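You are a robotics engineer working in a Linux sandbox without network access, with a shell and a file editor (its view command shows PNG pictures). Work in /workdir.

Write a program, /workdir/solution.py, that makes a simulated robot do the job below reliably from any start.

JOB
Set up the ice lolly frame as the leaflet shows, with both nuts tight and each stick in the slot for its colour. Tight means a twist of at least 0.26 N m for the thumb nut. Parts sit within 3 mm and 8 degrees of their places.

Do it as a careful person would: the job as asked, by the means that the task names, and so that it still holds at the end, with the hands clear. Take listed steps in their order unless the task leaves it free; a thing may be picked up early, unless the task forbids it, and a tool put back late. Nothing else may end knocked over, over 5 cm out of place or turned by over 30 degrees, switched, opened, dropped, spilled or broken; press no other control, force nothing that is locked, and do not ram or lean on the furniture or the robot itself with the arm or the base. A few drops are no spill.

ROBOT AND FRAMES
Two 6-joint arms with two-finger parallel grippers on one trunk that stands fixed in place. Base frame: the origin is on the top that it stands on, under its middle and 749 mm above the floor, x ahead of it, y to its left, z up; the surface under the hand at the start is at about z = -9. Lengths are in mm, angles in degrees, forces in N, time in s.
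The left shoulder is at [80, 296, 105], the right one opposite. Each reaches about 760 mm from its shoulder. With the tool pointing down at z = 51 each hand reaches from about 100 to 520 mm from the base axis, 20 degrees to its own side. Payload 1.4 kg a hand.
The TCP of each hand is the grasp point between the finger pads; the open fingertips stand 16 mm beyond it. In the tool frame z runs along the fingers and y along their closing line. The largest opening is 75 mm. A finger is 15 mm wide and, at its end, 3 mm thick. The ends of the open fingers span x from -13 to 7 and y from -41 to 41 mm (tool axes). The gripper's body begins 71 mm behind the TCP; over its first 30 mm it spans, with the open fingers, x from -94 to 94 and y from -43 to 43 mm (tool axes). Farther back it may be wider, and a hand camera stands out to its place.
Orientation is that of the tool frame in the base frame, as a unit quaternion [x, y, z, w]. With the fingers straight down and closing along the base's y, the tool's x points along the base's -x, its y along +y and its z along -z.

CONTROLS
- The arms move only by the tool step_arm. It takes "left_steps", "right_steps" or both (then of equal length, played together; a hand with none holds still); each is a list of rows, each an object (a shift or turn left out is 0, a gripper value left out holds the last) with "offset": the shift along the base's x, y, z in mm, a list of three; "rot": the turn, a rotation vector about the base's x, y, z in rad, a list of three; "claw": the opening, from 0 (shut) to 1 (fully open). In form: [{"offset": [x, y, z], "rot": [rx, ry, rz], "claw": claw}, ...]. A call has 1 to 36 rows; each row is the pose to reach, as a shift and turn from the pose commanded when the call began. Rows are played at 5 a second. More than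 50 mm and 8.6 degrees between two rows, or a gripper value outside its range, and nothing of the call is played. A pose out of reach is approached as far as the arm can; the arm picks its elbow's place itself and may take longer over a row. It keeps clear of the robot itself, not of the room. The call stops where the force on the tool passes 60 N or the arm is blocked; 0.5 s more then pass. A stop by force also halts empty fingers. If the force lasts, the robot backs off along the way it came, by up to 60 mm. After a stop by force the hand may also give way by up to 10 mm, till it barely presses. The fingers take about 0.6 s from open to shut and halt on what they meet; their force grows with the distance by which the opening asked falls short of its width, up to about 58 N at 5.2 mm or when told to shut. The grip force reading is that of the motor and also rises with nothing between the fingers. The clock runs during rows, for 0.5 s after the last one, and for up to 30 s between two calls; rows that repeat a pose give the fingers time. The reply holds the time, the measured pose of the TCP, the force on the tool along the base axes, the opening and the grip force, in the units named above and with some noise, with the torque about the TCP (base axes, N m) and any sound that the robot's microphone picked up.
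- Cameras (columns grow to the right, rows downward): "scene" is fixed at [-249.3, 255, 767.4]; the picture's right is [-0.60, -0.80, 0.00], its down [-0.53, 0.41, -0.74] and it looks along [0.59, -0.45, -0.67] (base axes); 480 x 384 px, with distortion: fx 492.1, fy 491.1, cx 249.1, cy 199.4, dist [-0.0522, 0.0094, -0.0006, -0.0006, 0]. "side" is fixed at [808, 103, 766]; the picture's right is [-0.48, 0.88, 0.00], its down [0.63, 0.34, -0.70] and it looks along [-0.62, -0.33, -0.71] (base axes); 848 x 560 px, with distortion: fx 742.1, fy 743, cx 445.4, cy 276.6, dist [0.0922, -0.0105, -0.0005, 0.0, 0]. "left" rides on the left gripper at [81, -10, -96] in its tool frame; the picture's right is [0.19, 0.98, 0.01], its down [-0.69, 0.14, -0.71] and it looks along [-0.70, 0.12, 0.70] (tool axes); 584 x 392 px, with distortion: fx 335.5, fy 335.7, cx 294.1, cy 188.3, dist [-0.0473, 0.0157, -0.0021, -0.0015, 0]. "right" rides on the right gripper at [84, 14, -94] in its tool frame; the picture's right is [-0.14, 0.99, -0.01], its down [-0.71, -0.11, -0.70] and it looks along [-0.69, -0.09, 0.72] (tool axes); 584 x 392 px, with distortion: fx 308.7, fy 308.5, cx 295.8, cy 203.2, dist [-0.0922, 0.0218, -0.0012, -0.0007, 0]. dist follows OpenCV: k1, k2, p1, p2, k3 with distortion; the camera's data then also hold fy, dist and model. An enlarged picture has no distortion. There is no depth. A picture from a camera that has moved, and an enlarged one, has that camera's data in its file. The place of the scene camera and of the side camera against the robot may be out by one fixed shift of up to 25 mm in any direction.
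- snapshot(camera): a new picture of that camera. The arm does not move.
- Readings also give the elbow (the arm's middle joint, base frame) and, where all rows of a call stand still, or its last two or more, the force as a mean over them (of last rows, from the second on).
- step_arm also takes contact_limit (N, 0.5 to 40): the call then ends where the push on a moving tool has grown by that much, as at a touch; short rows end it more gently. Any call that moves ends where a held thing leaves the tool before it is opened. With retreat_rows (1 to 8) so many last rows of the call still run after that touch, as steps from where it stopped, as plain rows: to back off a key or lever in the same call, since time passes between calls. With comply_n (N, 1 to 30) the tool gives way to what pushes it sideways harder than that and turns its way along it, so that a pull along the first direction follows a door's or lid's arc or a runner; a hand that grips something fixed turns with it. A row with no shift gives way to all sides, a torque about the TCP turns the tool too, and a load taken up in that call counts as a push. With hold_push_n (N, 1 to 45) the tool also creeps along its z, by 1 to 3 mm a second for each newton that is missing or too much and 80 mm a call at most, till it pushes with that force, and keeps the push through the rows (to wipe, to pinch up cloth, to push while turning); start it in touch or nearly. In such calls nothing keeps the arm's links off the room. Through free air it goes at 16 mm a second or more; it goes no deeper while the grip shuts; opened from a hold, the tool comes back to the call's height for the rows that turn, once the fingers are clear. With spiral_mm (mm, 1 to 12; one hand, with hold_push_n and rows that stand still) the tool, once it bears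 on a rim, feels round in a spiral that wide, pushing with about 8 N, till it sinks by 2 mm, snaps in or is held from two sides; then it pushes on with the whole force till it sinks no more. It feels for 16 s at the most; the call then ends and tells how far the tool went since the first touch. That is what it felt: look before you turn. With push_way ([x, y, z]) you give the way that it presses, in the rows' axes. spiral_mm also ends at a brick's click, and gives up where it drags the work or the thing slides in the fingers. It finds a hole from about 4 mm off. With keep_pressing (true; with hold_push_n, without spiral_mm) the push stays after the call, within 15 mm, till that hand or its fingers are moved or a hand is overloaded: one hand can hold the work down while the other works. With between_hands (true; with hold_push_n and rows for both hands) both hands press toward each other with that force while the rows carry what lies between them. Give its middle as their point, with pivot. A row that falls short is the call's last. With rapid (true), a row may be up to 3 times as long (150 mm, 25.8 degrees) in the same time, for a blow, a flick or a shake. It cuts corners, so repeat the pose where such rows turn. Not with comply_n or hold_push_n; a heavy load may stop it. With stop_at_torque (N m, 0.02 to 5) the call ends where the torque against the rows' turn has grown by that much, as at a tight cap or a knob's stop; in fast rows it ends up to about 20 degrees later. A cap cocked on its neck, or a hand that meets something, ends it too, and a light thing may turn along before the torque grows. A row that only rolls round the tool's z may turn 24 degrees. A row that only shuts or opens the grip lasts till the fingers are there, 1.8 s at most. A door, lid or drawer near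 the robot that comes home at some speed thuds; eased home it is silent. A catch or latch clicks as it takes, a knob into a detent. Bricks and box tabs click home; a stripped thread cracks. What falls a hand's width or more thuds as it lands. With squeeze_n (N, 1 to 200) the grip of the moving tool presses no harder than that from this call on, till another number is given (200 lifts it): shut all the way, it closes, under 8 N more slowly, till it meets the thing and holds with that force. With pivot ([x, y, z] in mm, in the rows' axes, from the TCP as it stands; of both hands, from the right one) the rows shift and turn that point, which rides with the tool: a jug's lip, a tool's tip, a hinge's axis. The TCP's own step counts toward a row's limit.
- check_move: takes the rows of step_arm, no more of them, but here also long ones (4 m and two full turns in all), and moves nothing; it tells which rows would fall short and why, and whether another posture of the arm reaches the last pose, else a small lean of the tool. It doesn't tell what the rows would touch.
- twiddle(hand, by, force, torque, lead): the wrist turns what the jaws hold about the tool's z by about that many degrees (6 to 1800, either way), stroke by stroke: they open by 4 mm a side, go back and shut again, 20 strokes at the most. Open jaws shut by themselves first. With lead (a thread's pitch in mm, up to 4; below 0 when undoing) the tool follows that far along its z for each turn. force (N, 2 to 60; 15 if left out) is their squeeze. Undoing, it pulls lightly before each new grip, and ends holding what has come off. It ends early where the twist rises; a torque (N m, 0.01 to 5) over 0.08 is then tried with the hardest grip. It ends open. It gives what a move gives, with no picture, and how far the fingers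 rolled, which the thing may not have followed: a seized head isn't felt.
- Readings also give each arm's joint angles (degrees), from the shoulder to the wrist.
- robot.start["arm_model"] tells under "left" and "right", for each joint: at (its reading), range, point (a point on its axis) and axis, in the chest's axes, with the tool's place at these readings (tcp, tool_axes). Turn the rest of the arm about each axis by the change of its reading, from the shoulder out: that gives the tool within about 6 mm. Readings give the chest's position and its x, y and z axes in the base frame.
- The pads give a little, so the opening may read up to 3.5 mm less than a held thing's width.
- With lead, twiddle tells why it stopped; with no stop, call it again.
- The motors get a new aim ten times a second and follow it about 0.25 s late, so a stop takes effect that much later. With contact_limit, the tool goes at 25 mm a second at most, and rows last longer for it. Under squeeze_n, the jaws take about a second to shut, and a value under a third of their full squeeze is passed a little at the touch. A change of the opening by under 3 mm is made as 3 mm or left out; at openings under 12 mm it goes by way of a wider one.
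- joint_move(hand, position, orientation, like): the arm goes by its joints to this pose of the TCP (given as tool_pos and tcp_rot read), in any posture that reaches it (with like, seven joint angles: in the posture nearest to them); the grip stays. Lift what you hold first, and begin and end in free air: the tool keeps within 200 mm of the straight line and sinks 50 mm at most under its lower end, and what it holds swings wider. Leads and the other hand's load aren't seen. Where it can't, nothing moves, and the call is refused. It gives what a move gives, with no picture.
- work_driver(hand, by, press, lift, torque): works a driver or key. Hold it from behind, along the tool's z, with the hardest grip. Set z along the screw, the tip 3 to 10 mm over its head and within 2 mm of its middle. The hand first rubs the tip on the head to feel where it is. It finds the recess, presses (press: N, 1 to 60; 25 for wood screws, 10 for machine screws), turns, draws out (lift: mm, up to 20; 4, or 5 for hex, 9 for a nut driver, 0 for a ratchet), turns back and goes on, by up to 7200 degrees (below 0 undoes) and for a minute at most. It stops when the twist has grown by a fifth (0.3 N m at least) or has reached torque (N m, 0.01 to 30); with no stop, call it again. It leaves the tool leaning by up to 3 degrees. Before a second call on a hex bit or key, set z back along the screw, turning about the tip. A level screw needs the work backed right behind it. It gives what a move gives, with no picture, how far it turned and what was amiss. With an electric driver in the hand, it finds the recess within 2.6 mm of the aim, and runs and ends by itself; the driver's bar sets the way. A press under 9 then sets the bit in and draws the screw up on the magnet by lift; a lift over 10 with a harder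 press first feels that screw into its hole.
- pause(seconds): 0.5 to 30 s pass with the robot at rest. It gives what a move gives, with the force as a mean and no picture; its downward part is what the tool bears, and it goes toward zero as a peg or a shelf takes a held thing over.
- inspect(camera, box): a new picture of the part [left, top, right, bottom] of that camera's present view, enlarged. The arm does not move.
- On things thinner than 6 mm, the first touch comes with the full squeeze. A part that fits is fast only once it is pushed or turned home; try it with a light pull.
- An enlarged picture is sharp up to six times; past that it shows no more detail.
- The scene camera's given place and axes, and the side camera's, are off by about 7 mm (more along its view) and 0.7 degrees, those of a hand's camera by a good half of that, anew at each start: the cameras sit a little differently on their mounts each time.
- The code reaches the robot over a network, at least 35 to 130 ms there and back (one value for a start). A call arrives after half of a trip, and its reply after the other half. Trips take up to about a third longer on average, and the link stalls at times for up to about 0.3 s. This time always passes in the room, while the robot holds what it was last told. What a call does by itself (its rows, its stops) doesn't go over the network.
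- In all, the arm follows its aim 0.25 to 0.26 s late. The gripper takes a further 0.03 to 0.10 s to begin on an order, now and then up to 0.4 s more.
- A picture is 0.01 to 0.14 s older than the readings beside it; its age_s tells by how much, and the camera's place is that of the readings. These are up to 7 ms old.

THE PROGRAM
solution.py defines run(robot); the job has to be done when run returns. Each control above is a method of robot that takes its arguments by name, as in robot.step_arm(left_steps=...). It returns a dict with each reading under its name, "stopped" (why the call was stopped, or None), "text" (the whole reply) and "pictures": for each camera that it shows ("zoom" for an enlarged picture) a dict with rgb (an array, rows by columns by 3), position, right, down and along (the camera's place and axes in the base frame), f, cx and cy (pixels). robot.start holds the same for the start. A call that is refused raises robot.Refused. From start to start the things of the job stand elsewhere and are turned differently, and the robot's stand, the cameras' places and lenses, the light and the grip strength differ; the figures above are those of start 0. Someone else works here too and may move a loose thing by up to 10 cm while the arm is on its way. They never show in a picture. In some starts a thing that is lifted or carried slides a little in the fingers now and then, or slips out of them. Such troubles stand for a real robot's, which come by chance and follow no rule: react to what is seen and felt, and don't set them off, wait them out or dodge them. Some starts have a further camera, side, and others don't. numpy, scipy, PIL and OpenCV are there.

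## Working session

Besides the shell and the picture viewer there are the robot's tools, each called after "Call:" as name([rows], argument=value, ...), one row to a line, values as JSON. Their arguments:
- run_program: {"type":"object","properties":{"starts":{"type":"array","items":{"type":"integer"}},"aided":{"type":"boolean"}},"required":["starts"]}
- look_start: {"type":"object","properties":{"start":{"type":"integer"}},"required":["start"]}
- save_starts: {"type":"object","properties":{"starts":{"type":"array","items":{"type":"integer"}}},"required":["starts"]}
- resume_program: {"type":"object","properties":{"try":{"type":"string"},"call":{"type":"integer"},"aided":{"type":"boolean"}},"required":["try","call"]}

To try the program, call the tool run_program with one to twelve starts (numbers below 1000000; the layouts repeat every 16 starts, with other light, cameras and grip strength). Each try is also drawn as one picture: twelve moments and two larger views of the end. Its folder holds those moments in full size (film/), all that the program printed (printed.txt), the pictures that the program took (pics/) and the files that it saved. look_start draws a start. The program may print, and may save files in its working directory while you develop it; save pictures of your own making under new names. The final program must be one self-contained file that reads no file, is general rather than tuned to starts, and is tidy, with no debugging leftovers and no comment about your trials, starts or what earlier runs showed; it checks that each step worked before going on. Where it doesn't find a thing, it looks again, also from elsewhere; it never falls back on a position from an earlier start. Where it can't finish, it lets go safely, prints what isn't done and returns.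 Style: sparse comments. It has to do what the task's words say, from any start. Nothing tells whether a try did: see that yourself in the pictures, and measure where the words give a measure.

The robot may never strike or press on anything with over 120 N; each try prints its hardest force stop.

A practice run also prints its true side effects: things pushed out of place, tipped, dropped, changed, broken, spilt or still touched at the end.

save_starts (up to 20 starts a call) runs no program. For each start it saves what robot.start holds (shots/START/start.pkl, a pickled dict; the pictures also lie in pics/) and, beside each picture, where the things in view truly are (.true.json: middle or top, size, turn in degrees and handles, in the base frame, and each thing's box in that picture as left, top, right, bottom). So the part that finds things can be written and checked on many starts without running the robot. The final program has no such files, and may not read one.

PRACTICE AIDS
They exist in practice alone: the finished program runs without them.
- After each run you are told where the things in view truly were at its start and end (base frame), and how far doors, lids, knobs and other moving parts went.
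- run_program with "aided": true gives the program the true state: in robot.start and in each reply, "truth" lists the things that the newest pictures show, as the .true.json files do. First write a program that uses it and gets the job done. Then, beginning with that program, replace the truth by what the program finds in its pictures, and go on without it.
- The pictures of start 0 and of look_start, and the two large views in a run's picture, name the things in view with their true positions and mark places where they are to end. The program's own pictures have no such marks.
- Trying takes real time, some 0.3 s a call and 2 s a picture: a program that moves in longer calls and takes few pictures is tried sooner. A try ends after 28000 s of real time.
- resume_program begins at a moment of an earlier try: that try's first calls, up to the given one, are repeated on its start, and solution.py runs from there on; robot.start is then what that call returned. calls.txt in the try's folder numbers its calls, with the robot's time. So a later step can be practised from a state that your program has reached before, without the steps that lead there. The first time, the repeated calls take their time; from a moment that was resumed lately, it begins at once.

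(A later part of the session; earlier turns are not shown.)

```bash
cd /workdir; cat src/a_geom.py src/b_arm.py
```

```text
"""Sets up the ice lolly frame: rack, moulds, cover, thumb nuts, then the sticks as the leaflet shows.

Lengths are in mm and angles in degrees. Poses are 4 x 4 matrices in a frame that has the base's x and y
and the table top at z = 0. Each arm is calibrated against the parts with its own hand camera.
"""
from collections import Counter, namedtuple
from functools import cached_property
from itertools import product
from operator import itemgetter

import cv2
import numpy as np
from numpy.linalg import inv, norm
from scipy.ndimage import gaussian_filter1d, maximum_filter
from scipy.spatial import ConvexHull
from scipy.spatial.transform import Rotation

# Nominal sizes of the kit; its common scale is measured.
POST_X, POST_TOP, RACK_Z, MOULD_Z, COVER_Z, COVER_TOP, STICK_Z = 143, 114.4, 64, 14, 91, 101, 39
NUT_Z, PITCH = 107.6, 1.25
PLACES = 42 * (np.arange(6) - 2.5)
HUES = {"red": 2, "yellow": 46, "green": 138, "blue": 222}
COLOURS = ("red", "yellow", "green")
PLATES = ("rack", "cover")
SEEN = 0.62
first = itemgetter(0)


class Trouble(Exception):
    """A step did not work."""


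class Lost(Trouble):
    def __init__(self, thing):
        super().__init__(f"the {thing} is not where it should be")
        self.thing = thing


# ---------------------------------------------------------------- geometry

def frame(shift=(0, 0, 0), turn=(0, 0, 0)):
    shift, turn = np.broadcast_arrays(np.array(shift, float), np.radians(turn))
    pose = np.tile(np.eye(4), shift.shape[:-1] + (1, 1))
    pose[..., :3, :3] = Rotation.from_rotvec(turn.reshape(-1, 3).copy()).as_matrix().reshape(shift.shape + (3,))
    pose[..., :3, 3] = shift
    return pose


def twist(x):
    return frame(x[..., :3], x[..., 3:])


def untwist(pose):
    turn = Rotation.from_matrix(pose[..., :3, :3].reshape(-1, 3, 3)).as_rotvec(degrees=True)
    return np.concatenate([pose[..., :3, 3], turn.reshape(pose.shape[:-2] + (3,))], -1)


def spin(angle):
    return frame(turn=np.multiply.outer(angle, (0, 0, 1)))


def up(height):
    return frame(np.multiply.outer(height, (0, 0, 1)))


def carry(pose, points):
    return np.asarray(points) @ pose[..., :3, :3].swapaxes(-1, -2) + pose[..., None, :3, 3]


def heading(vector):
    return np.degrees(np.arctan2(vector[..., 1], vector[..., 0]))


def lean(pose):
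    return np.degrees(np.arccos(np.clip(pose[2, 2], -1, 1)))


def between(a, b, step, turn=6):
    """Poses along the straight way from a to b, without a."""
    shift, rot = b[:3, 3] - a[:3, 3], untwist(inv(a) @ b)[3:]
    n = int(max(norm(shift) / step, norm(rot) / turn)) + 1
    part = np.arange(1, n + 1)[:, None] / n
    return frame(part * shift) @ a @ frame(turn=part * rot)


# Edge samples are rows of: point, tangent, how far the visible edge may lie from it.

def line(a, b, slack, step=4.0):
    a, b = np.array(a, float), np.array(b, float)
    n = max(3, int(norm(b - a) / step))
    part = (np.arange(n)[:, None] + 0.7) / (n + 0.4)
    return np.c_[a + part * (b - a), np.tile([*(b - a) / norm(b - a), slack], (n, 1))]


def ring(x, z, radius, slack=0.05):
    a = np.linspace(0, 2 * np.pi, int(16 + radius), endpoint=False)
    return np.c_[x + radius * np.cos(a), radius * np.sin(a), z + 0 * a, -np.sin(a), np.cos(a), 0 * a, slack + 0 * a]


def oblong(x, z, a, b, slack=0.05, step=2.5):
    corners = [(x - a, -b, z), (x + a, -b, z), (x + a, b, z), (x - a, b, z)]
    return np.vstack([line(corners[i - 1], corners[i], slack, step) for i in range(4)])


class Solid:
    """A convex body."""

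    def __init__(self, corners, edges=()):
        self.corners = np.array(corners, float)
        self.planes = np.unique(ConvexHull(self.corners).equations.round(5), axis=0)
        self.fixed = np.vstack([np.zeros((0, 7)), *edges])

    def edges(self, eye):
        return self.fixed

    def distance(self, points):
        return (points @ self.planes[:, :3].T + self.planes[:, 3]).max(-1)

    def hides(self, eye, points, grow):
        outside = self.planes[:, :3] @ eye + self.planes[:, 3] - grow
        rate = (points - eye) @ self.planes[:, :3].T + 1e-9
        cross = -outside / rate
        return np.where(rate < 0, cross, 0).max(-1) < np.where(rate > 0, cross, 1).min(-1)


def block(a, b, z0, z1, slack=None, step=4.0, x=0):
    corners = list(product((x - a, x + a), (-b, b), (z0, z1)))
    if slack is None:
        return Solid(corners)
    edges = [oblong(x, z1, a, b, slack, step), oblong(x, z0, a, b, slack + 0.5, 2.5 * step)]
    if z1 - z0 > 15:
        edges += [line(low, high, slack, step) for low, high in zip(corners[::2], corners[1::2])]
    return Solid(corners, edges)


class Round(Solid):
    def __init__(self, z0, z1, r0, r1=None, x=0, rims=(0.3, 0.05), slack=0.05):
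        self.x, self.slack, self.ends = x, slack, ((z0, r0), (z1, r1 or r0))
        angles = np.linspace(0, 2 * np.pi, 16, endpoint=False)
        super().__init__([(x + r * np.cos(a), r * np.sin(a), z) for z, r in self.ends for a in angles],
                         [ring(x, z, r, rim) for (z, r), rim in zip(self.ends, rims) if rim])

    def edges(self, eye):
        (z0, r0), (z1, r1) = self.ends
        away = eye[:2] - (self.x, 0)
        cosine = (r0 + (r1 - r0) * (eye[2] - z0) / (z1 - z0)) / norm(away)
        if z1 - z0 < 6 or abs(cosine) > 0.95:
            return self.fixed
        sides = np.arctan2(away[1], away[0]) + np.arccos(cosine) * np.array([-1, 1])
        return np.vstack([self.fixed] + [line(*[(self.x + r * np.cos(a), r * np.sin(a), z) for z, r in self.ends],
                                              self.slack, 2.5) for a in sides])


class Rounded(Solid):
    """A block with rounded edges, of which only the skyline shows."""

    def __init__(self, a, b, z0, z1, radius):
        core = np.array(list(product((radius - a, a - radius), (radius - b, b - radius), (z0 + radius, z1 - radius))))
        ways = np.array([way for way in product((-1, 0, 1), repeat=3) if any(way)])
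        bulges = radius * ways / norm(ways, axis=1, keepdims=True)
        outward = np.sign(core - core.mean(0))
        super().__init__([c + bulge for c, out in zip(core, outward) for bulge in bulges if (bulge * out >= 0).all()])
        lines = [(line(core[i], core[i | bit], 0.05, 2), outward[i] + outward[i | bit])
                 for i in range(8) for bit in (1, 2, 4) if not i & bit]
        self.radius, self.spines = radius, np.vstack([samples for samples, _ in lines])
        self.outward = np.vstack([np.tile(out, (len(samples), 1)) for samples, out in lines])

    def edges(self, eye):
        normals = np.cross(self.spines[:, 3:6], self.spines[:, :3] - eye)
        normals *= np.sign((normals * self.outward).sum(1, keepdims=True)) / norm(normals, axis=1, keepdims=True)
        edges = np.c_[self.spines[:, :3] + self.radius * normals, self.spines[:, 3:]]
        return edges[(normals * self.outward >= 0).all(1)]


PAGE = frame(turn=(60, 0, 0))
PLAN_VIEW = PAGE @ frame((151.2, 69.2, 0))
PLAN_SCALE = 0.289


def page_lines():
    ends = [((u, 12.5, 0), (u, 275, 0)) for u in (-201, -100.6, 0, 100.6, 201)]
    ends += [((-201, w, 0), (201, w, 0)) for w in (12.5, 143.7, 275, 306.5)]
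    ends += [((u, 5, 0), (u, 306, 0)) for u in (-210, 210)]
    plan = [line(*carry(PLAN_VIEW, [(-45, w, 0), (45, w, 0)]), 0.8) for w in (-10, 10)]
    return plan + [line(*carry(PAGE, pair), 0.8, 8) for pair in ends]


POST_HOLES = [ring(x, 10, 4.65) for x in (-POST_X, POST_X)]
SHAPES = {
    "stand": ([block(156, 34, 0, 8, 0.5, 5)] + [solid for x in (-POST_X, POST_X) for solid in (
        Round(8, 64, 8, x=x), Round(64, 100, 3.9, x=x, rims=()), Round(100, 113.4, 4, x=x, rims=(0.2, 0.3), slack=0.1))], []),
    "rack": ([block(155.9, 23.9, 0, 10, 0.2)], POST_HOLES + [ring(x, 10, 16.25, 0.1) for x in PLACES]),
    "cover": ([block(156, 24, 0, 10, 0.05)], POST_HOLES + [oblong(x, 10, 7, 3.5) for x in PLACES]),
    "mould": ([Round(0, 60, 12.55, 15.5, rims=(), slack=0.15), Round(60, 63, 19.26, rims=(0.3, 0.2)), Round(63, 77, 16.5)],
              [ring(0, 77, 13.3)]),
    "nut": ([Round(4, 15.85, 13.5, rims=(0.6, 0.05), slack=0.4)], [ring(0, 15.85, 4.3)]),
    "stick": ([Rounded(5, 1.5, 4, 63, 0.2), Rounded(13, 7, 62, 65, 1), Rounded(7, 3, 63, 100, 1.9), block(2.7, 0.8, 0, 4)],
              [oblong(0, 0, 2.7, 0.8, 0.15, 1)]),
    "holder": ([block(104, 16, 0, 36), block(104, 24, 0, 6)], []),
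    "leaflet": ([Solid([(x, y, z) for x in (-210, 210) for y, z in ((0, 0), (153.3, 265.5), (190, 0))])], page_lines()),
}

ANY_WAY, TWO_WAYS = np.arange(0, 360, 10), np.array([0, 180])
# The ways a part can lie on a level surface, each with the turns in which it looks different.
RESTS = {
    "stand": [(frame(), np.arange(0, 180, 4))],
    "rack": [(frame(), np.arange(0, 180, 4))],
    "cover": [(frame(), np.arange(0, 180, 4))],
    "mould": [(frame(), [0]), (frame((-42, 0, 12.5), (0, 83.6, 0)), ANY_WAY)],
    "nut": [(frame(), [0]), (frame((-10, 0, 13.5), (0, 90, 0)), ANY_WAY[::2])],
    "stick": [(frame((-60, 0, 1.5), (0, 85.2, 0)) @ spin(90), ANY_WAY), (frame((-60, 0, 5), (0, 83, 0)), ANY_WAY)],
}


class Thing:
    """A part; its seat is its pose on its base, which is a hand, the stand, or None for the table."""

    def __init__(self, kind, pose, colour=None):
        self.kind, self.colour, self.base, self.seat = kind, colour, None, pose
        self.solids, self.marks = SHAPES[kind]

    @property
    def pose(self):
        return self.base.pose @ self.seat if self.base else self.seat

    @pose.setter
    def pose(self, pose):
        self.seat = inv(self.base.pose) @ pose if self.base else pose

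    def rest_on(self, base):
        self.base, self.pose = base, self.pose

    def __str__(self):
        return f"{self.colour} {self.kind}" if self.colour else self.kind


# Cross-sections of a finger: tool z, its far edge in tool x, its thickness.
FINGER = ((16, -6, 3), (-5, -24, 7), (-25, -41, 12), (-40, -54, 18), (-56, -97, 26), (-65, -97, 26))


def finger_corners(width, side, sections):
    return [(x, side * (width / 2 + y), z) for z, far, thick in sections for x in (far, 7) for y in (0, thick)]


def hand_solids(width):
    fingers = [Solid(finger_corners(width, side, part)) for side in (-1, 1) for part in (FINGER[:4], FINGER[3:])]
    return fingers + [block(53, max(45, width / 2 + 28), -95, -62, x=-45)]


def hand_balls(width, camera):
    """The hand's surface as rows of centre and radius, in the tool frame."""
    heights, fars, thicks = np.array(FINGER[::-1]).T
    balls = []
    for z in (16, 12, 8, 3, -3, -10, -18, -27, -36, -46, -56):
        far, thick = np.interp(z, heights, fars), np.interp(z, heights, thicks)
        xs = np.linspace(far, 7, int((7 - far) / (6 if z > 0 else 11)) + 1)
        for side in (-1, 1):
            balls += [(x, side * (width / 2 + thick), z, 0) for x in xs] + [(x, side * width / 2, z, 0) for x in (far, 7)]
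    balls += [(x, y, -77, 15) for x in np.linspace(-85, -5, 5) for y in (-34, -11, 11, 34)]
    balls += [(-44, 0, z, 42) for z in (-120, -170)]
    balls += [(*camera + (9, 0, -9), 21), (camera[0] / 2, camera[1] / 2, camera[2] - 14, 14)]
    return np.array(balls)


# ---------------------------------------------------------------- arms

JOINTS = [0, 1, 3, 4, 5, 6]
# Spread of the arm's errors: joint zeros, sag, play by direction, play by load, camera, base, five links.
SPREAD = np.array([[1, 1, 1, 3, 3, 3], [0.01, 0.15, 0.15, 0.7, 0.7, 0.7], [0.04] * 6, [0.001, 0.03, 0.001, 0.1, 0.1, 0.1],
                   [3, 3, 3, 0.3, 0.3, 0.3], [7, 4, 9, 0.5, 1, 0.3]] + [[0.4, 0.4, 0.4, 0.08, 0.08, 0.08]] * 5).ravel()


class Arm:
    def __init__(self, robot, side):
        self.robot, self.side = robot, side
        start = robot.start
        model, chest = start["arm_model"][side], np.array(start["chest position"])
        self.zero, self.limits = np.array(model["at"])[JOINTS], np.array(model["range"])[JOINTS].T
        self.points = np.array(model["point"])[JOINTS] + chest
        axes = np.array(model["axis"])[JOINTS]
        self.axes = axes / norm(axes, axis=1, keepdims=True)
        self.tool_zero = axes_frame(model["tcp"] + chest, model["tool_axes"])
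        self.errors = np.zeros(SPREAD.size)
        self.calibrated = False
        self.q, self.play = self.zero.copy(), np.zeros(6)
        self.held = self.gripped = None
        self.read(start)
        self.aim = self.q.copy()
        self.lens = robot.snapshot(camera=side)["pictures"][side]
        self.mount = inv(self.chain(self.q)[0]) @ picture_pose(self.lens)

    def chain(self, q, links=None):
        """Tool pose, joint axes and joint points for one posture or many."""
        turns = frame(turn=(q - self.zero)[..., None] * self.axes)
        if links is not None:
            turns = twist(links) @ turns
        turns[..., :3, 3] += self.points - (turns[..., :3, :3] @ self.points[..., None])[..., 0]
        for i in range(1, 6):
            turns[..., i, :, :] = turns[..., i - 1, :, :] @ turns[..., i, :, :]
        axes, points = ((turns[..., :3, :3] @ v[..., None])[..., 0] for v in (self.axes, self.points))
        return turns[..., 5, :, :] @ self.tool_zero, axes, points + turns[..., :3, 3]

    def loads(self, q):
        """Rough gravity torque at each joint, in N m."""
        tool, axes, points = self.chain(q)
        centres = (points + np.roll(points, -1, -2)) / 2
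        centres[..., 5, :] = carry(tool, [(-30, 0, -95)])[..., 0, :]
        weights = np.triu(np.tile([0, 15, 10, 4.5, 4, 8], (6, 1))) / 1000
        moments = weights @ centres - weights.sum(1)[:, None] * points
        return (np.cross(moments, (0, 0, -1)) * axes).sum(-1)

    def true_chain(self, q, play=0, errors=None):
        e = (self.errors if errors is None else errors).reshape(-1, 6)
        load = self.loads(q)
        return self.chain(q + e[0] + e[1] * load + e[2] * play + e[3] * np.tanh(load / 0.05), e[5:])

    def eye(self, errors=None):
        return self.mount @ twist((self.errors if errors is None else errors)[24:30])

    @property
    def pose(self):
        return self.true_chain(self.q, self.play)[0]

    def solve(self, poses, q=None, chain=None, rounds=14):
        """Joint angles for tool poses, and how far they stay within their limits."""
        chain = chain or self.true_chain
        if q is None:
            q = np.zeros(poses.shape[:-2] + (6,)) + (0, 15, 70, 65, 90, 0)
            q[..., 0] = heading(carry(poses, [(-44, 0, -165)])[..., 0, :] - self.points[0]) * np.sign(self.axes[0, 2])
            tool, axes, _ = chain(q)
            sense = np.sign((axes[..., 5, :] * tool[..., :3, 2]).sum(-1))
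            q[..., 5] = sense * heading((inv(tool) @ poses)[..., :3, 0])
        for _ in range(rounds):
            tool, axes, points = chain(q)
            miss = np.concatenate([(poses - tool)[..., :3, 3] / 5, untwist(poses @ inv(tool))[..., 3:]], -1)
            slope = np.concatenate([np.radians(np.cross(axes, tool[..., None, :3, 3] - points)) / 5, axes], -1)
            step = np.linalg.solve(slope @ slope.swapaxes(-1, -2) + 1e-4 * np.eye(6), slope @ miss[..., None])[..., 0]
            q = q + step / np.maximum(1, abs(step).max(-1, keepdims=True) / 25)
            if abs(miss).max() < 0.01:
                break
        q[..., 5] = (q[..., 5] + 180) % 360 - 180
        room = np.minimum(q - self.limits[0], self.limits[1] - q).min(-1)
        return q, np.where(norm(miss, axis=-1) < 0.1, room, -99)

    def read(self, reply):
        self.reply = reply  #D
        angles = np.array(reply[f"{self.side}_joint angles"])[JOINTS]
        turn = Rotation.from_quat(reply[f"{self.side}_tcp_rot"]).as_rotvec(degrees=True)
        pose = frame(reply[f"{self.side}_tool_pos"], turn)
        pose = pose @ frame(turn=untwist(inv(pose) @ self.chain(angles)[0])[3:] / 2)
        self.reach(self.solve(pose, angles, self.chain)[0])
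        self.squeezing = reply[f"{self.side}_grasp_force"] > 5 or reply[f"{self.side}_gripper_width"] < 3
        self.width, self.torque = reply[f"{self.side}_gripper_width"], reply[f"{self.side}_ft_torque"][2]

    def reach(self, q):
        self.play = np.clip(self.play + (q - self.q) / 0.15, -1, 1)
        self.q = q

    def run(self, path, width=None, **options):
        """Plays joint postures as rows; tells whether a limit on force or torque ended them early."""
        path = np.atleast_2d(path)
        widths = np.broadcast_to(width, len(path))
        for done in range(0, len(path), 36):
            part, origin = path[done:done + 36], self.chain(self.aim)[0]
            rows = []
            for pose, opening in zip(self.chain(part)[0], widths[done:]):
                row = {"offset": (pose - origin)[:3, 3].tolist(), "rot": np.radians(untwist(pose @ inv(origin))[3:]).tolist()}
                rows.append(row if opening is None else dict(row, claw=float(np.clip(opening / 75, 0, 1))))
            reply = self.robot.step_arm(**{f"{self.side}_steps": rows}, **options)
            if not reply["stopped"]:
                for q in part[:-1]:
                    self.reach(np.where(abs(q - part[-1]) > 0.5, q, self.q))
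            self.read(reply)
            if reply["stopped"]:
                note("stopped", self.side, reply["stopped"])  #D
                self.aim = self.q.copy()
                if options.keys() & {"contact_limit", "stop_at_torque"}:
                    return True
                raise Trouble(f"the {self.side} arm was {reply['stopped']}")
            self.aim = part[-1]
        return False

    def sweep(self, a, b, step=32, turn=7.5):
        """Postures from a to b, without a, close enough to be rows."""
        tools = self.chain(np.linspace(a, b, 9))[0]
        moves = untwist(inv(tools[:-1]) @ tools[1:])
        n = int(8 * max(norm(moves[:, :3], axis=1).max() / step, norm(moves[:, 3:], axis=1).max() / turn)) + 1
        return np.linspace(a, b, n + 1)[1:]

    def follow(self, poses, width=None, **options):
        path, room = self.solve(poses, np.tile(self.aim, (len(poses), 1)))
        if room.min() < -2:
            raise Trouble(f"the {self.side} arm does not reach")
        return self.run(np.clip(path, *self.limits), width, **options)

    def glide(self, pose, step=8, width=None, **options):
        return self.follow(between(self.true_chain(self.aim)[0], pose, step), width, **options)

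    def settle(self, pose, points, within, tries=8):
        """Comes down to a pose afresh until the given points of the tool lie, in plan, where it puts them."""
        lag = np.zeros(6)
        for attempt in range(tries):
            miss = (carry(pose, points) - carry(self.pose, points)) * (1, 1, 0.4)
            if norm(miss, axis=1).max() < within * (1 + attempt / tries):
                break
            lag += np.clip(untwist(inv(self.pose) @ self.true_chain(self.aim)[0]), -3, 3)
            self.follow(up(np.array([1.5, 0])) @ pose @ twist(lag / (attempt + 3)))
        note("   settle", attempt, (carry(pose, points) - carry(self.pose, points)).ravel())  #D

    def jaws(self, width, force=200):
        self.run([self.aim] * 3, width, squeeze_n=force)

    def look(self, points=None, zoom=5.5):
        """An undistorted picture of the whole view, or one enlarged around the points."""
        size = np.array(self.lens["rgb"].shape[1::-1])
        middle, half = size / 2, size / 2
        if points is not None:
            local = carry(inv(self.pose @ self.eye()), points)
            flat = np.clip(local[:, :2] / np.maximum(local[:, 2:], 10), -1.2, 1.2)
            flat *= 1 + self.lens.get("dist", [0])[0] * (flat ** 2).sum(1, keepdims=True)
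            pixels = np.clip(flat * self.lens["f"] + (self.lens["cx"], self.lens["cy"]), 0, size)
            half = half * np.clip(((np.ptp(pixels, axis=0) + 24) / size).max(), 1 / zoom, 1)
            middle = np.clip((pixels.min(0) + pixels.max(0)) / 2, half, size - half)
        box = np.round([*middle - half, *middle + half]).astype(int).tolist()
        return View(self.robot.inspect(camera=self.side, box=box)["pictures"]["zoom"], self)


def axes_frame(position, axes):
    return frame(position, Rotation.from_matrix(np.array(axes).T).as_rotvec(degrees=True))


def picture_pose(picture):
    return axes_frame(picture["position"], [picture[axis] for axis in ("right", "down", "along")])
```

```bash
cd /workdir; cat src/c_vision.py
```

```text
# ---------------------------------------------------------------- vision

class View:
    """A picture of a hand camera, with the state of its arm."""

    def __init__(self, picture, arm):
        self.rgb, self.f, self.centre = picture["rgb"], picture["f"], np.array([picture["cx"], picture["cy"]])
        self.size = np.array(self.rgb.shape[1::-1])
        self.arm, self.play, self.hand = arm, arm.play, hand_solids(arm.width)
        self.q = arm.solve(picture_pose(picture) @ inv(arm.mount), arm.q, arm.chain)[0]
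        self.pose = arm.true_chain(self.q, self.play)[0] @ arm.eye()

    def project(self, points):
        local = carry(inv(self.pose), points)
        depth = np.maximum(local[..., 2], 1)
        return local[..., :2] / depth[..., None] * self.f + self.centre, depth

    def inside(self, pixels, border=3):
        return ((pixels > border) & (pixels < self.size - 1 - border)).all(-1)

    def rays(self, pixels):
        return np.c_[(pixels - self.centre) / self.f, np.ones(len(pixels))]

    def on_level(self, pixels, z):
        rays = self.rays(pixels) @ self.pose[:3, :3].T
        return self.pose[:3, 3] + rays * (z - self.pose[2, 3]) / np.minimum(rays[:, 2:], -0.01)

    def at(self, image, pixels):
        x, y = np.moveaxis(np.clip(pixels + 0.5, 0, self.size - 1).astype(int), -1, 0)
        return image[y, x]

    def behind_hand(self, points):
        eye = self.arm.eye()
        local = carry(eye @ inv(self.pose), points)
        return np.any([solid.hides(eye[:3, 3], local, 1.2 if self.arm.calibrated else 4) for solid in self.hand], 0)

    @cached_property
    def clear(self):
        """Where the picture shows the room and not the hand."""
        grid = np.stack(np.meshgrid(*(np.arange(2, n, 5) for n in self.size)), -1)
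        hidden = self.behind_hand(carry(self.pose, 400 * self.rays(grid.reshape(-1, 2))))
        return cv2.resize(np.uint8(hidden.reshape(grid.shape[:2])), tuple(self.size.tolist())) == 0

    @cached_property
    def smooth(self):
        return cv2.GaussianBlur(self.rgb.astype(np.float32), (0, 0), 0.9)

    @cached_property
    def paint(self):
        """For each colour, how clearly each pixel has it."""
        hue, saturation, value = cv2.split(cv2.cvtColor(self.smooth / 255, cv2.COLOR_RGB2HSV))
        strong = np.clip((saturation - 0.35) / 0.2, 0, 1) * (value > 0.1)
        width = {"red": 18, "yellow": 14, "green": 45, "blue": 30}
        return {name: strong * np.clip((width[name] - abs((hue - h + 180) % 360 - 180)) / 6, 0, 1) for name, h in HUES.items()}

    @cached_property
    def edge_distance(self):
        """Distance to the nearest edge, for each of twelve directions."""
        gx, gy = (cv2.Sobel(self.smooth, cv2.CV_32F, i, 1 - i) for i in (1, 0))
        best = (gx ** 2 + gy ** 2).argmax(2)[..., None]
        gx, gy = (np.take_along_axis(g, best, 2)[..., 0] * 8 for g in (gx, gy))
        noise = max(float(np.percentile(np.hypot(gx, gy), 35)), 20)
        edges = cv2.Canny(gx.astype(np.int16), gy.astype(np.int16), 2.2 * noise, 4 * noise, L2gradient=True) > 0
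        along = np.degrees(np.arctan2(gy, gx)) + 90
        return np.array([cv2.distanceTransform(np.uint8(~(edges & (abs((along - a + 90) % 180 - 90) < 19))), cv2.DIST_L2, 3)
                         for a in range(0, 180, 15)])

    def trace(self, edges, moves=np.eye(4)):
        """Pixels, directions and pixels per mm of edge samples."""
        pixels, depth = self.project(carry(moves, edges[:, :3]))
        along = self.project(carry(moves, edges[:, :3] + 0.1 * edges[:, 3:6]))[0] - pixels
        return pixels, along / (norm(along, axis=-1, keepdims=True) + 1e-9), self.f / depth

    def agreement(self, edges, reach, moves=np.eye(4)):
        pixels, along, zoom = self.trace(edges, moves)
        x, y = np.moveaxis(np.clip(pixels + 0.5, 0, self.size - 1).astype(int), -1, 0)
        distance = self.edge_distance[np.round(heading(along) / 15).astype(int) % 12, y, x]
        return np.where(self.inside(pixels), 1 - np.minimum(distance / np.hypot(reach, (0.45 + edges[:, 6]) * zoom), 1) ** 2, 0.25)

    def match(self, edges, reach):
        """Finds the picture's edge across each sample: the samples found, their pixels, normals and spreads."""
        pixels, along, zoom = self.trace(edges)
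        normals, slack = along[:, ::-1] * (-1, 1), edges[:, 6] * zoom
        steps = np.arange(-12, 12.1, 0.5)
        grid = pixels[:, None] + steps[:, None] * normals[:, None]
        image = self.rgb.astype(np.float32)
        profile = sum(cv2.remap(image, np.float32(grid + shift * along[:, None]), None, cv2.INTER_LINEAR,
                                borderMode=cv2.BORDER_REPLICATE) for shift in (-1.2, 0, 1.2)) / 3
        slope = norm(gaussian_filter1d(profile, 1.5, axis=1, order=1), axis=2)
        before, peak, after = slope[:, :-2], slope[:, 1:-1], slope[:, 2:]
        near = steps[1:-1] / np.hypot(reach, 1.5 * slack)[:, None]
        merit = np.sqrt(peak) * np.exp(-near ** 2) * ((peak > before) & (peak >= after) & (peak > 1.3) & (abs(near) < 1.3))
        found = np.flatnonzero(merit.max(1) > 0)
        best = merit.argmax(1)[found]
        a, b, c = before[found, best], peak[found, best], after[found, best]
        offset = steps[best + 1] + 0.25 * (a - c) / (a - 2 * b + c)
        return found, pixels[found] + offset[:, None] * normals[found], normals[found], np.hypot(0.25, slack[found])

    def residuals(self, points, pixels, normals, spread, reach=0):
        """Robustly weighted misses of matched points, and their slopes against a shift of each point."""
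        now, depth = self.project(points)
        miss = ((now - pixels) * normals).sum(1)
        slope = np.c_[self.f * normals, -((now - self.centre) * normals).sum(1)] / depth[:, None] @ self.pose[:3, :3].T
        weight = 0.4 / spread / np.sqrt(1 + miss ** 2 / (spread ** 2 + (reach / 3) ** 2))
        return miss * weight, slope * weight[:, None]


def about(origin, points, slope):
    """Slopes against a shift and a turn about the origin."""
    return np.c_[slope, np.radians(np.cross(points - origin, slope))]


class World:
    """What stands on the table, and how it is told from pictures."""

    def __init__(self):
        self.things, self.scale = [], 1.0
        self.random = np.random.default_rng(1)

    def all(self, kind):
        return [thing for thing in self.things if thing.kind == kind]

    def size(self, thing):
        return 1.0 if thing.kind == "leaflet" else self.scale

    def placing(self, thing):
        return thing.pose @ np.diag([self.size(thing)] * 3 + [1])

    def corners(self, thing):
        return carry(self.placing(thing), np.vstack([solid.corners for solid in thing.solids]))

    def rests(self, kind):
        return [frame(rest[:3, 3] * (self.scale - 1)) @ rest for rest, _ in RESTS[kind]]

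    def hidden(self, eye, points, things, grow):
        hidden = np.zeros(len(points), bool)
        for thing in things:
            local = carry(inv(self.placing(thing)), np.vstack([eye, points]))
            for solid in thing.solids:
                hidden |= solid.hides(local[0], local[1:], grow)
        return hidden

    def outline(self, view, thing):
        """The edge samples that the view should show of a thing and of what rests on it."""
        return np.vstack([self.own_outline(view, t, self.things) for t in [thing] + [t for t in self.things if t.base is thing]])

    def own_outline(self, view, thing, others):
        eye, placing = view.pose[:3, 3], self.placing(thing)
        edges = np.vstack([solid.edges(carry(inv(placing), [eye])[0]) for solid in thing.solids] + thing.marks)
        edges = np.c_[carry(placing, edges[:, :3]), edges[:, 3:6] @ thing.pose[:3, :3].T, edges[:, 6]]
        edges = edges[view.inside(view.project(edges[:, :3])[0])]
        if len(edges):
            edges = edges[~(view.behind_hand(edges[:, :3]) | self.hidden(eye, edges[:, :3], [thing], -0.1))]
            edges = edges[~self.hidden(eye, edges[:, :3], [other for other in others if other is not thing], 0.8)]
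        return edges

    def quality(self, views, thing):
        """The share of a thing's outline that the views bear out; None if they hardly show its place."""
        marks = np.concatenate([view.agreement(self.outline(view, thing), 2) for view in views])
        return marks.mean() if len(marks) >= 20 else None

    def search(self, clouds, pivot, root):
        """The motion, about the pivot and within the spread given by root, that best lays samples on edges."""
        clouds = [(view, self.random.permutation(edges)[:max(50, 170 // len(clouds))]) for view, edges in clouds]

        def moves(z):
            return pivot @ twist(z @ root.T) @ inv(pivot)

        def score(z, reach):
            move = moves(z)
            marks = np.concatenate([view.agreement(edges, reach, move) for view, edges in clouds], -1)
            return marks.mean(-1) - 0.003 * (z ** 2).sum(-1)

        drift = 1000 * np.concatenate([view.trace(edges, moves(np.eye(6) / 1000))[0] - view.trace(edges)[0]
                                       for view, edges in clouds], 1)
        ways, gains, _ = np.linalg.svd(drift.reshape(6, -1) / np.sqrt(drift.shape[1]), full_matrices=False)
        reach = 3.0
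        while (count := np.maximum(1, 6 * gains / reach).prod()) > 3000:
            reach *= 1.2
        z = np.vstack([np.zeros(6), 1.3 * self.random.normal(size=(int(100 + 2 * count), 6)) * (gains > reach / 6) @ ways.T])
        marks = score(z, 1.5 * reach)
        marks[0] = 1
        keep = int(np.clip(count / 20, 6, 60))
        while reach > 0.7:
            z = z[np.argsort(-marks)[:keep]]
            steps = self.random.normal(size=(len(z), 36, 6)) * np.minimum(0.4, 0.45 * reach / (gains + 1e-6)) @ ways.T
            steps[:, 0] = 0
            marks = score(z[:, None] + steps, max(2, 1.2 * reach))
            z, marks = z + steps[np.arange(len(z)), marks.argmax(1)], marks.max(1)
            reach, keep = 0.72 * reach, max(4, int(0.7 * keep))
        return moves(z[marks.argmax()])

    def fit(self, views, thing, spread, pivot=None, search=True):
        """Moves a thing to where the views show it, within the spread of shifts and turns about the pivot."""
        pivot, prior, spread = thing.pose if pivot is None else pivot, thing.pose, np.array(spread, float)
        clouds = [(view, edges) for view in views if len(edges := self.outline(view, thing)) >= 8]
        if not clouds:
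            return 0
        if search:
            thing.pose = self.search(clouds, pivot, np.diag(spread)) @ prior
        axes = np.kron(np.eye(2), pivot[:3, :3])
        for reach in (3.5, 2.5, 1.5):
            matches = []
            for view, _ in clouds:
                if len(edges := self.outline(view, thing)):
                    found, *seen = view.match(edges, reach)
                    matches.append((view, carry(inv(thing.pose), edges[found, :3]), seen))
            for _ in range(4):
                x = untwist(inv(pivot) @ thing.pose @ inv(prior) @ pivot)
                curve, pull = np.diag(spread ** -2), x / spread ** 2
                for view, local, seen in matches:
                    points = carry(thing.pose, local)
                    miss, slope = view.residuals(points, *seen, reach)
                    slope = about((pivot @ twist(x))[:3, 3], points, slope) @ axes
                    curve, pull = curve + slope.T @ slope, pull + slope.T @ miss
                thing.pose = pivot @ twist(x - np.linalg.solve(curve, pull)) @ inv(pivot) @ prior
        thing.sd = np.sqrt(np.diag(inv(curve)))  #D
        return self.quality(views, thing) or 0

    def scan(self, view, kind, places, attitudes):
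        """Poses within 30 mm of the places, in any of the attitudes, where the view's edges suggest a part; best first."""
        steps = np.arange(-30, 30, 3)
        moves, found = frame([(x, y, 0) for x in steps for y in steps]), []
        for place in places:
            best = (0, None)
            for pose in frame(place) @ attitudes:
                edges = self.own_outline(view, Thing(kind, pose), [])
                if len(edges) >= 25:
                    marks = view.agreement(self.random.permutation(edges)[:60], 4, moves).mean(1)
                    best = max(best, (marks.max(), moves[marks.argmax()] @ pose), key=first)
            found.append(best)
        return [pose for mark, pose in sorted(found, key=first, reverse=True) if mark > 0.45]

    def spots(self, views, kind, colour, grid):
        """Places on the grid where the views show the dark or coloured patch of a small part, best first."""
        total, count = np.zeros(grid.shape[:2]), np.zeros(grid.shape[:2])
        if kind == "stick":
            inner, outer = np.array([(0, 0, z) for z in range(46, 104, 5)]), np.array([(0, 0, z) for z in (24, 112, 118)])
        else:
            z, r_in, r_out = (77, 9, 16.5) if kind == "mould" else (13, 9, 24)
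            inner, outer = ring(0, z, r_in)[::3, :3], ring(0, z, r_out)[::4, :3]
        for view in views:
            pixels, depth = view.project(grid[:, :, None] + self.scale * np.vstack([inner, outer]))
            seen = (view.inside(pixels) & view.at(view.clear, pixels) & (depth < 1.9 * view.f)).all(-1)
            values = view.at(view.paint[colour] if colour else view.smooth.max(2), pixels)
            within, around = values[..., :len(inner)], values[..., len(inner):]
            if colour:
                mark = within.mean(-1) - 0.5 * around.mean(-1)
            else:
                mark = 1 - np.percentile(within, 80, axis=-1) / (np.percentile(around, 25, axis=-1) + 1)
            total, count = total + seen * np.maximum(mark, 0), count + seen
        marks = total / (count + 0.7)
        peaks = (marks == maximum_filter(marks, 9)) & (marks > (0.25 if colour else 0.12))
        return grid[peaks][np.argsort(-marks[peaks])]


class Calibration:
    """Fits the errors of one arm, the kit's scale and the places of the things to that arm's pictures."""

    def __init__(self, world, arm, anchored):
        self.world, self.arm, self.anchored = world, arm, anchored
        self.views, self.matches, self.jitter = [], [], np.zeros((0, 6))
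        self.covariance = np.diag(SPREAD ** 2)
        self.anchors = {thing: thing.pose for thing in world.things}

    def cameras(self, views, jitter):
        """Camera poses, and their shifts and turns (own axes) against the arm's errors and the joints' jitter."""
        q, play = np.array([view.q for view in views]) + jitter, np.array([view.play for view in views])

        def poses(change):
            errors = self.arm.errors + change[6:]
            return self.arm.true_chain(q + change[:6], play, errors)[0] @ self.arm.eye(errors)

        now = poses(np.zeros(6 + SPREAD.size))
        slopes = 1000 * np.stack([untwist(inv(now) @ poses(change)) for change in np.eye(6 + SPREAD.size) / 1000], -1)
        return now, slopes[..., 6:], slopes[..., :6]

    def landmarks(self):
        return [thing for thing in self.world.things if thing.kind != "holder" and not thing.base]

    def measure(self, view, reach):
        matches = []
        for thing in self.landmarks():
            edges = self.world.outline(view, thing)
            if len(edges) >= 12 and view.agreement(edges, reach + 1).mean() > 0.4:
                found, *seen = view.match(edges, reach)
                matches.append((thing, carry(inv(self.world.placing(thing)), edges[found, :3]), seen))
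        return matches

    def add(self, view):
        """Takes a picture in if the known things are found in it."""
        edges = np.vstack([self.world.outline(view, thing) for thing in self.landmarks()])
        if len(edges) < 60:
            return False
        slope, expected = self.cameras([view], 0)[1][0], view.pose
        loose = 3 if len(self.views) < 3 else 0.7
        root = np.linalg.cholesky(slope @ self.covariance @ slope.T + np.diag([loose] * 3 + [loose / 5] * 3) ** 2)
        move = self.world.search([(view, edges)], view.pose, root)
        view.pose = inv(move) @ view.pose
        edges = np.vstack([self.world.outline(view, thing) for thing in self.landmarks()])
        note("calib view", len(self.views), len(edges), view.agreement(edges, 3).mean(), untwist(inv(expected) @ view.pose))  #D
        if len(edges) < 60 or view.agreement(edges, 3).mean() < 0.55:
            view.pose = expected
            return False
        self.views.append(view)
        self.jitter = np.vstack([self.jitter, np.zeros(6)])
        self.matches.append(self.measure(view, 3))
        self.adjust((300, 30, 3))
        self.matches[-1] = self.measure(view, 2)
        self.adjust((2, 1))
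        return True

    def polish(self):
        self.matches = [self.measure(view, 1.8) for view in self.views]
        self.adjust((1, 0, 0))

    def adjust(self, reaches):
        world, things, n = self.world, self.landmarks(), SPREAD.size
        first_view = n + 1 + 3 * len(things)
        spread = np.r_[SPREAD, 1e-5 if self.anchored else 0.05, np.full(3 * len(things), 0.7 if self.anchored else 20),
                       np.full(self.jitter.size, 0.05)]
        for reach in reaches:
            poses, by_error, by_jitter = self.cameras(self.views, self.jitter)
            strayed = [np.r_[(t.pose - self.anchors[t])[:2, 3], untwist(t.pose @ inv(self.anchors[t]))[5]]
                       if self.anchored else np.zeros(3) for t in things]
            curve = np.diag(spread ** -2)
            pull = curve @ np.r_[self.arm.errors, 0 if self.anchored else world.scale - 1, np.ravel(strayed), self.jitter.ravel()]
            for i, (view, matches) in enumerate(zip(self.views, self.matches)):
                view.pose = poses[i]
                for thing, local, seen in matches:
                    points, origin = carry(world.placing(thing), local), thing.pose[:3, 3]
                    miss, slope = view.residuals(points, *seen, reach)
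                    camera = -about(view.pose[:3, 3], points, slope) @ np.kron(np.eye(2), view.pose[:3, :3])
                    growth = (slope * (points - origin)).sum(1) / world.scale * (thing.kind != "leaflet")
                    rows = np.c_[camera @ by_error[i], growth, about(origin, points, slope)[:, (0, 1, 5)], camera @ by_jitter[i]]
                    at = np.r_[:n + 1, n + 1 + 3 * things.index(thing) + np.arange(3), first_view + 6 * i + np.arange(6)]
                    curve[np.ix_(at, at)] += rows.T @ rows
                    pull[at] += rows.T @ miss
            covariance = inv(curve)
            step = -covariance @ pull
            self.covariance = covariance[:n, :n]
            self.arm.errors = self.arm.errors + step[:n]
            world.scale += step[n]
            self.jitter = self.jitter + step[first_view:].reshape(-1, 6)
            for thing, (x, y, yaw) in zip(things, step[n + 1:first_view].reshape(-1, 3)):
                origin = thing.pose[:3, 3]
                thing.pose = frame(origin + (x, y, 0), (0, 0, yaw)) @ frame(-origin) @ thing.pose
        for view, pose in zip(self.views, self.cameras(self.views, self.jitter)[0]):
            view.pose = pose
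```

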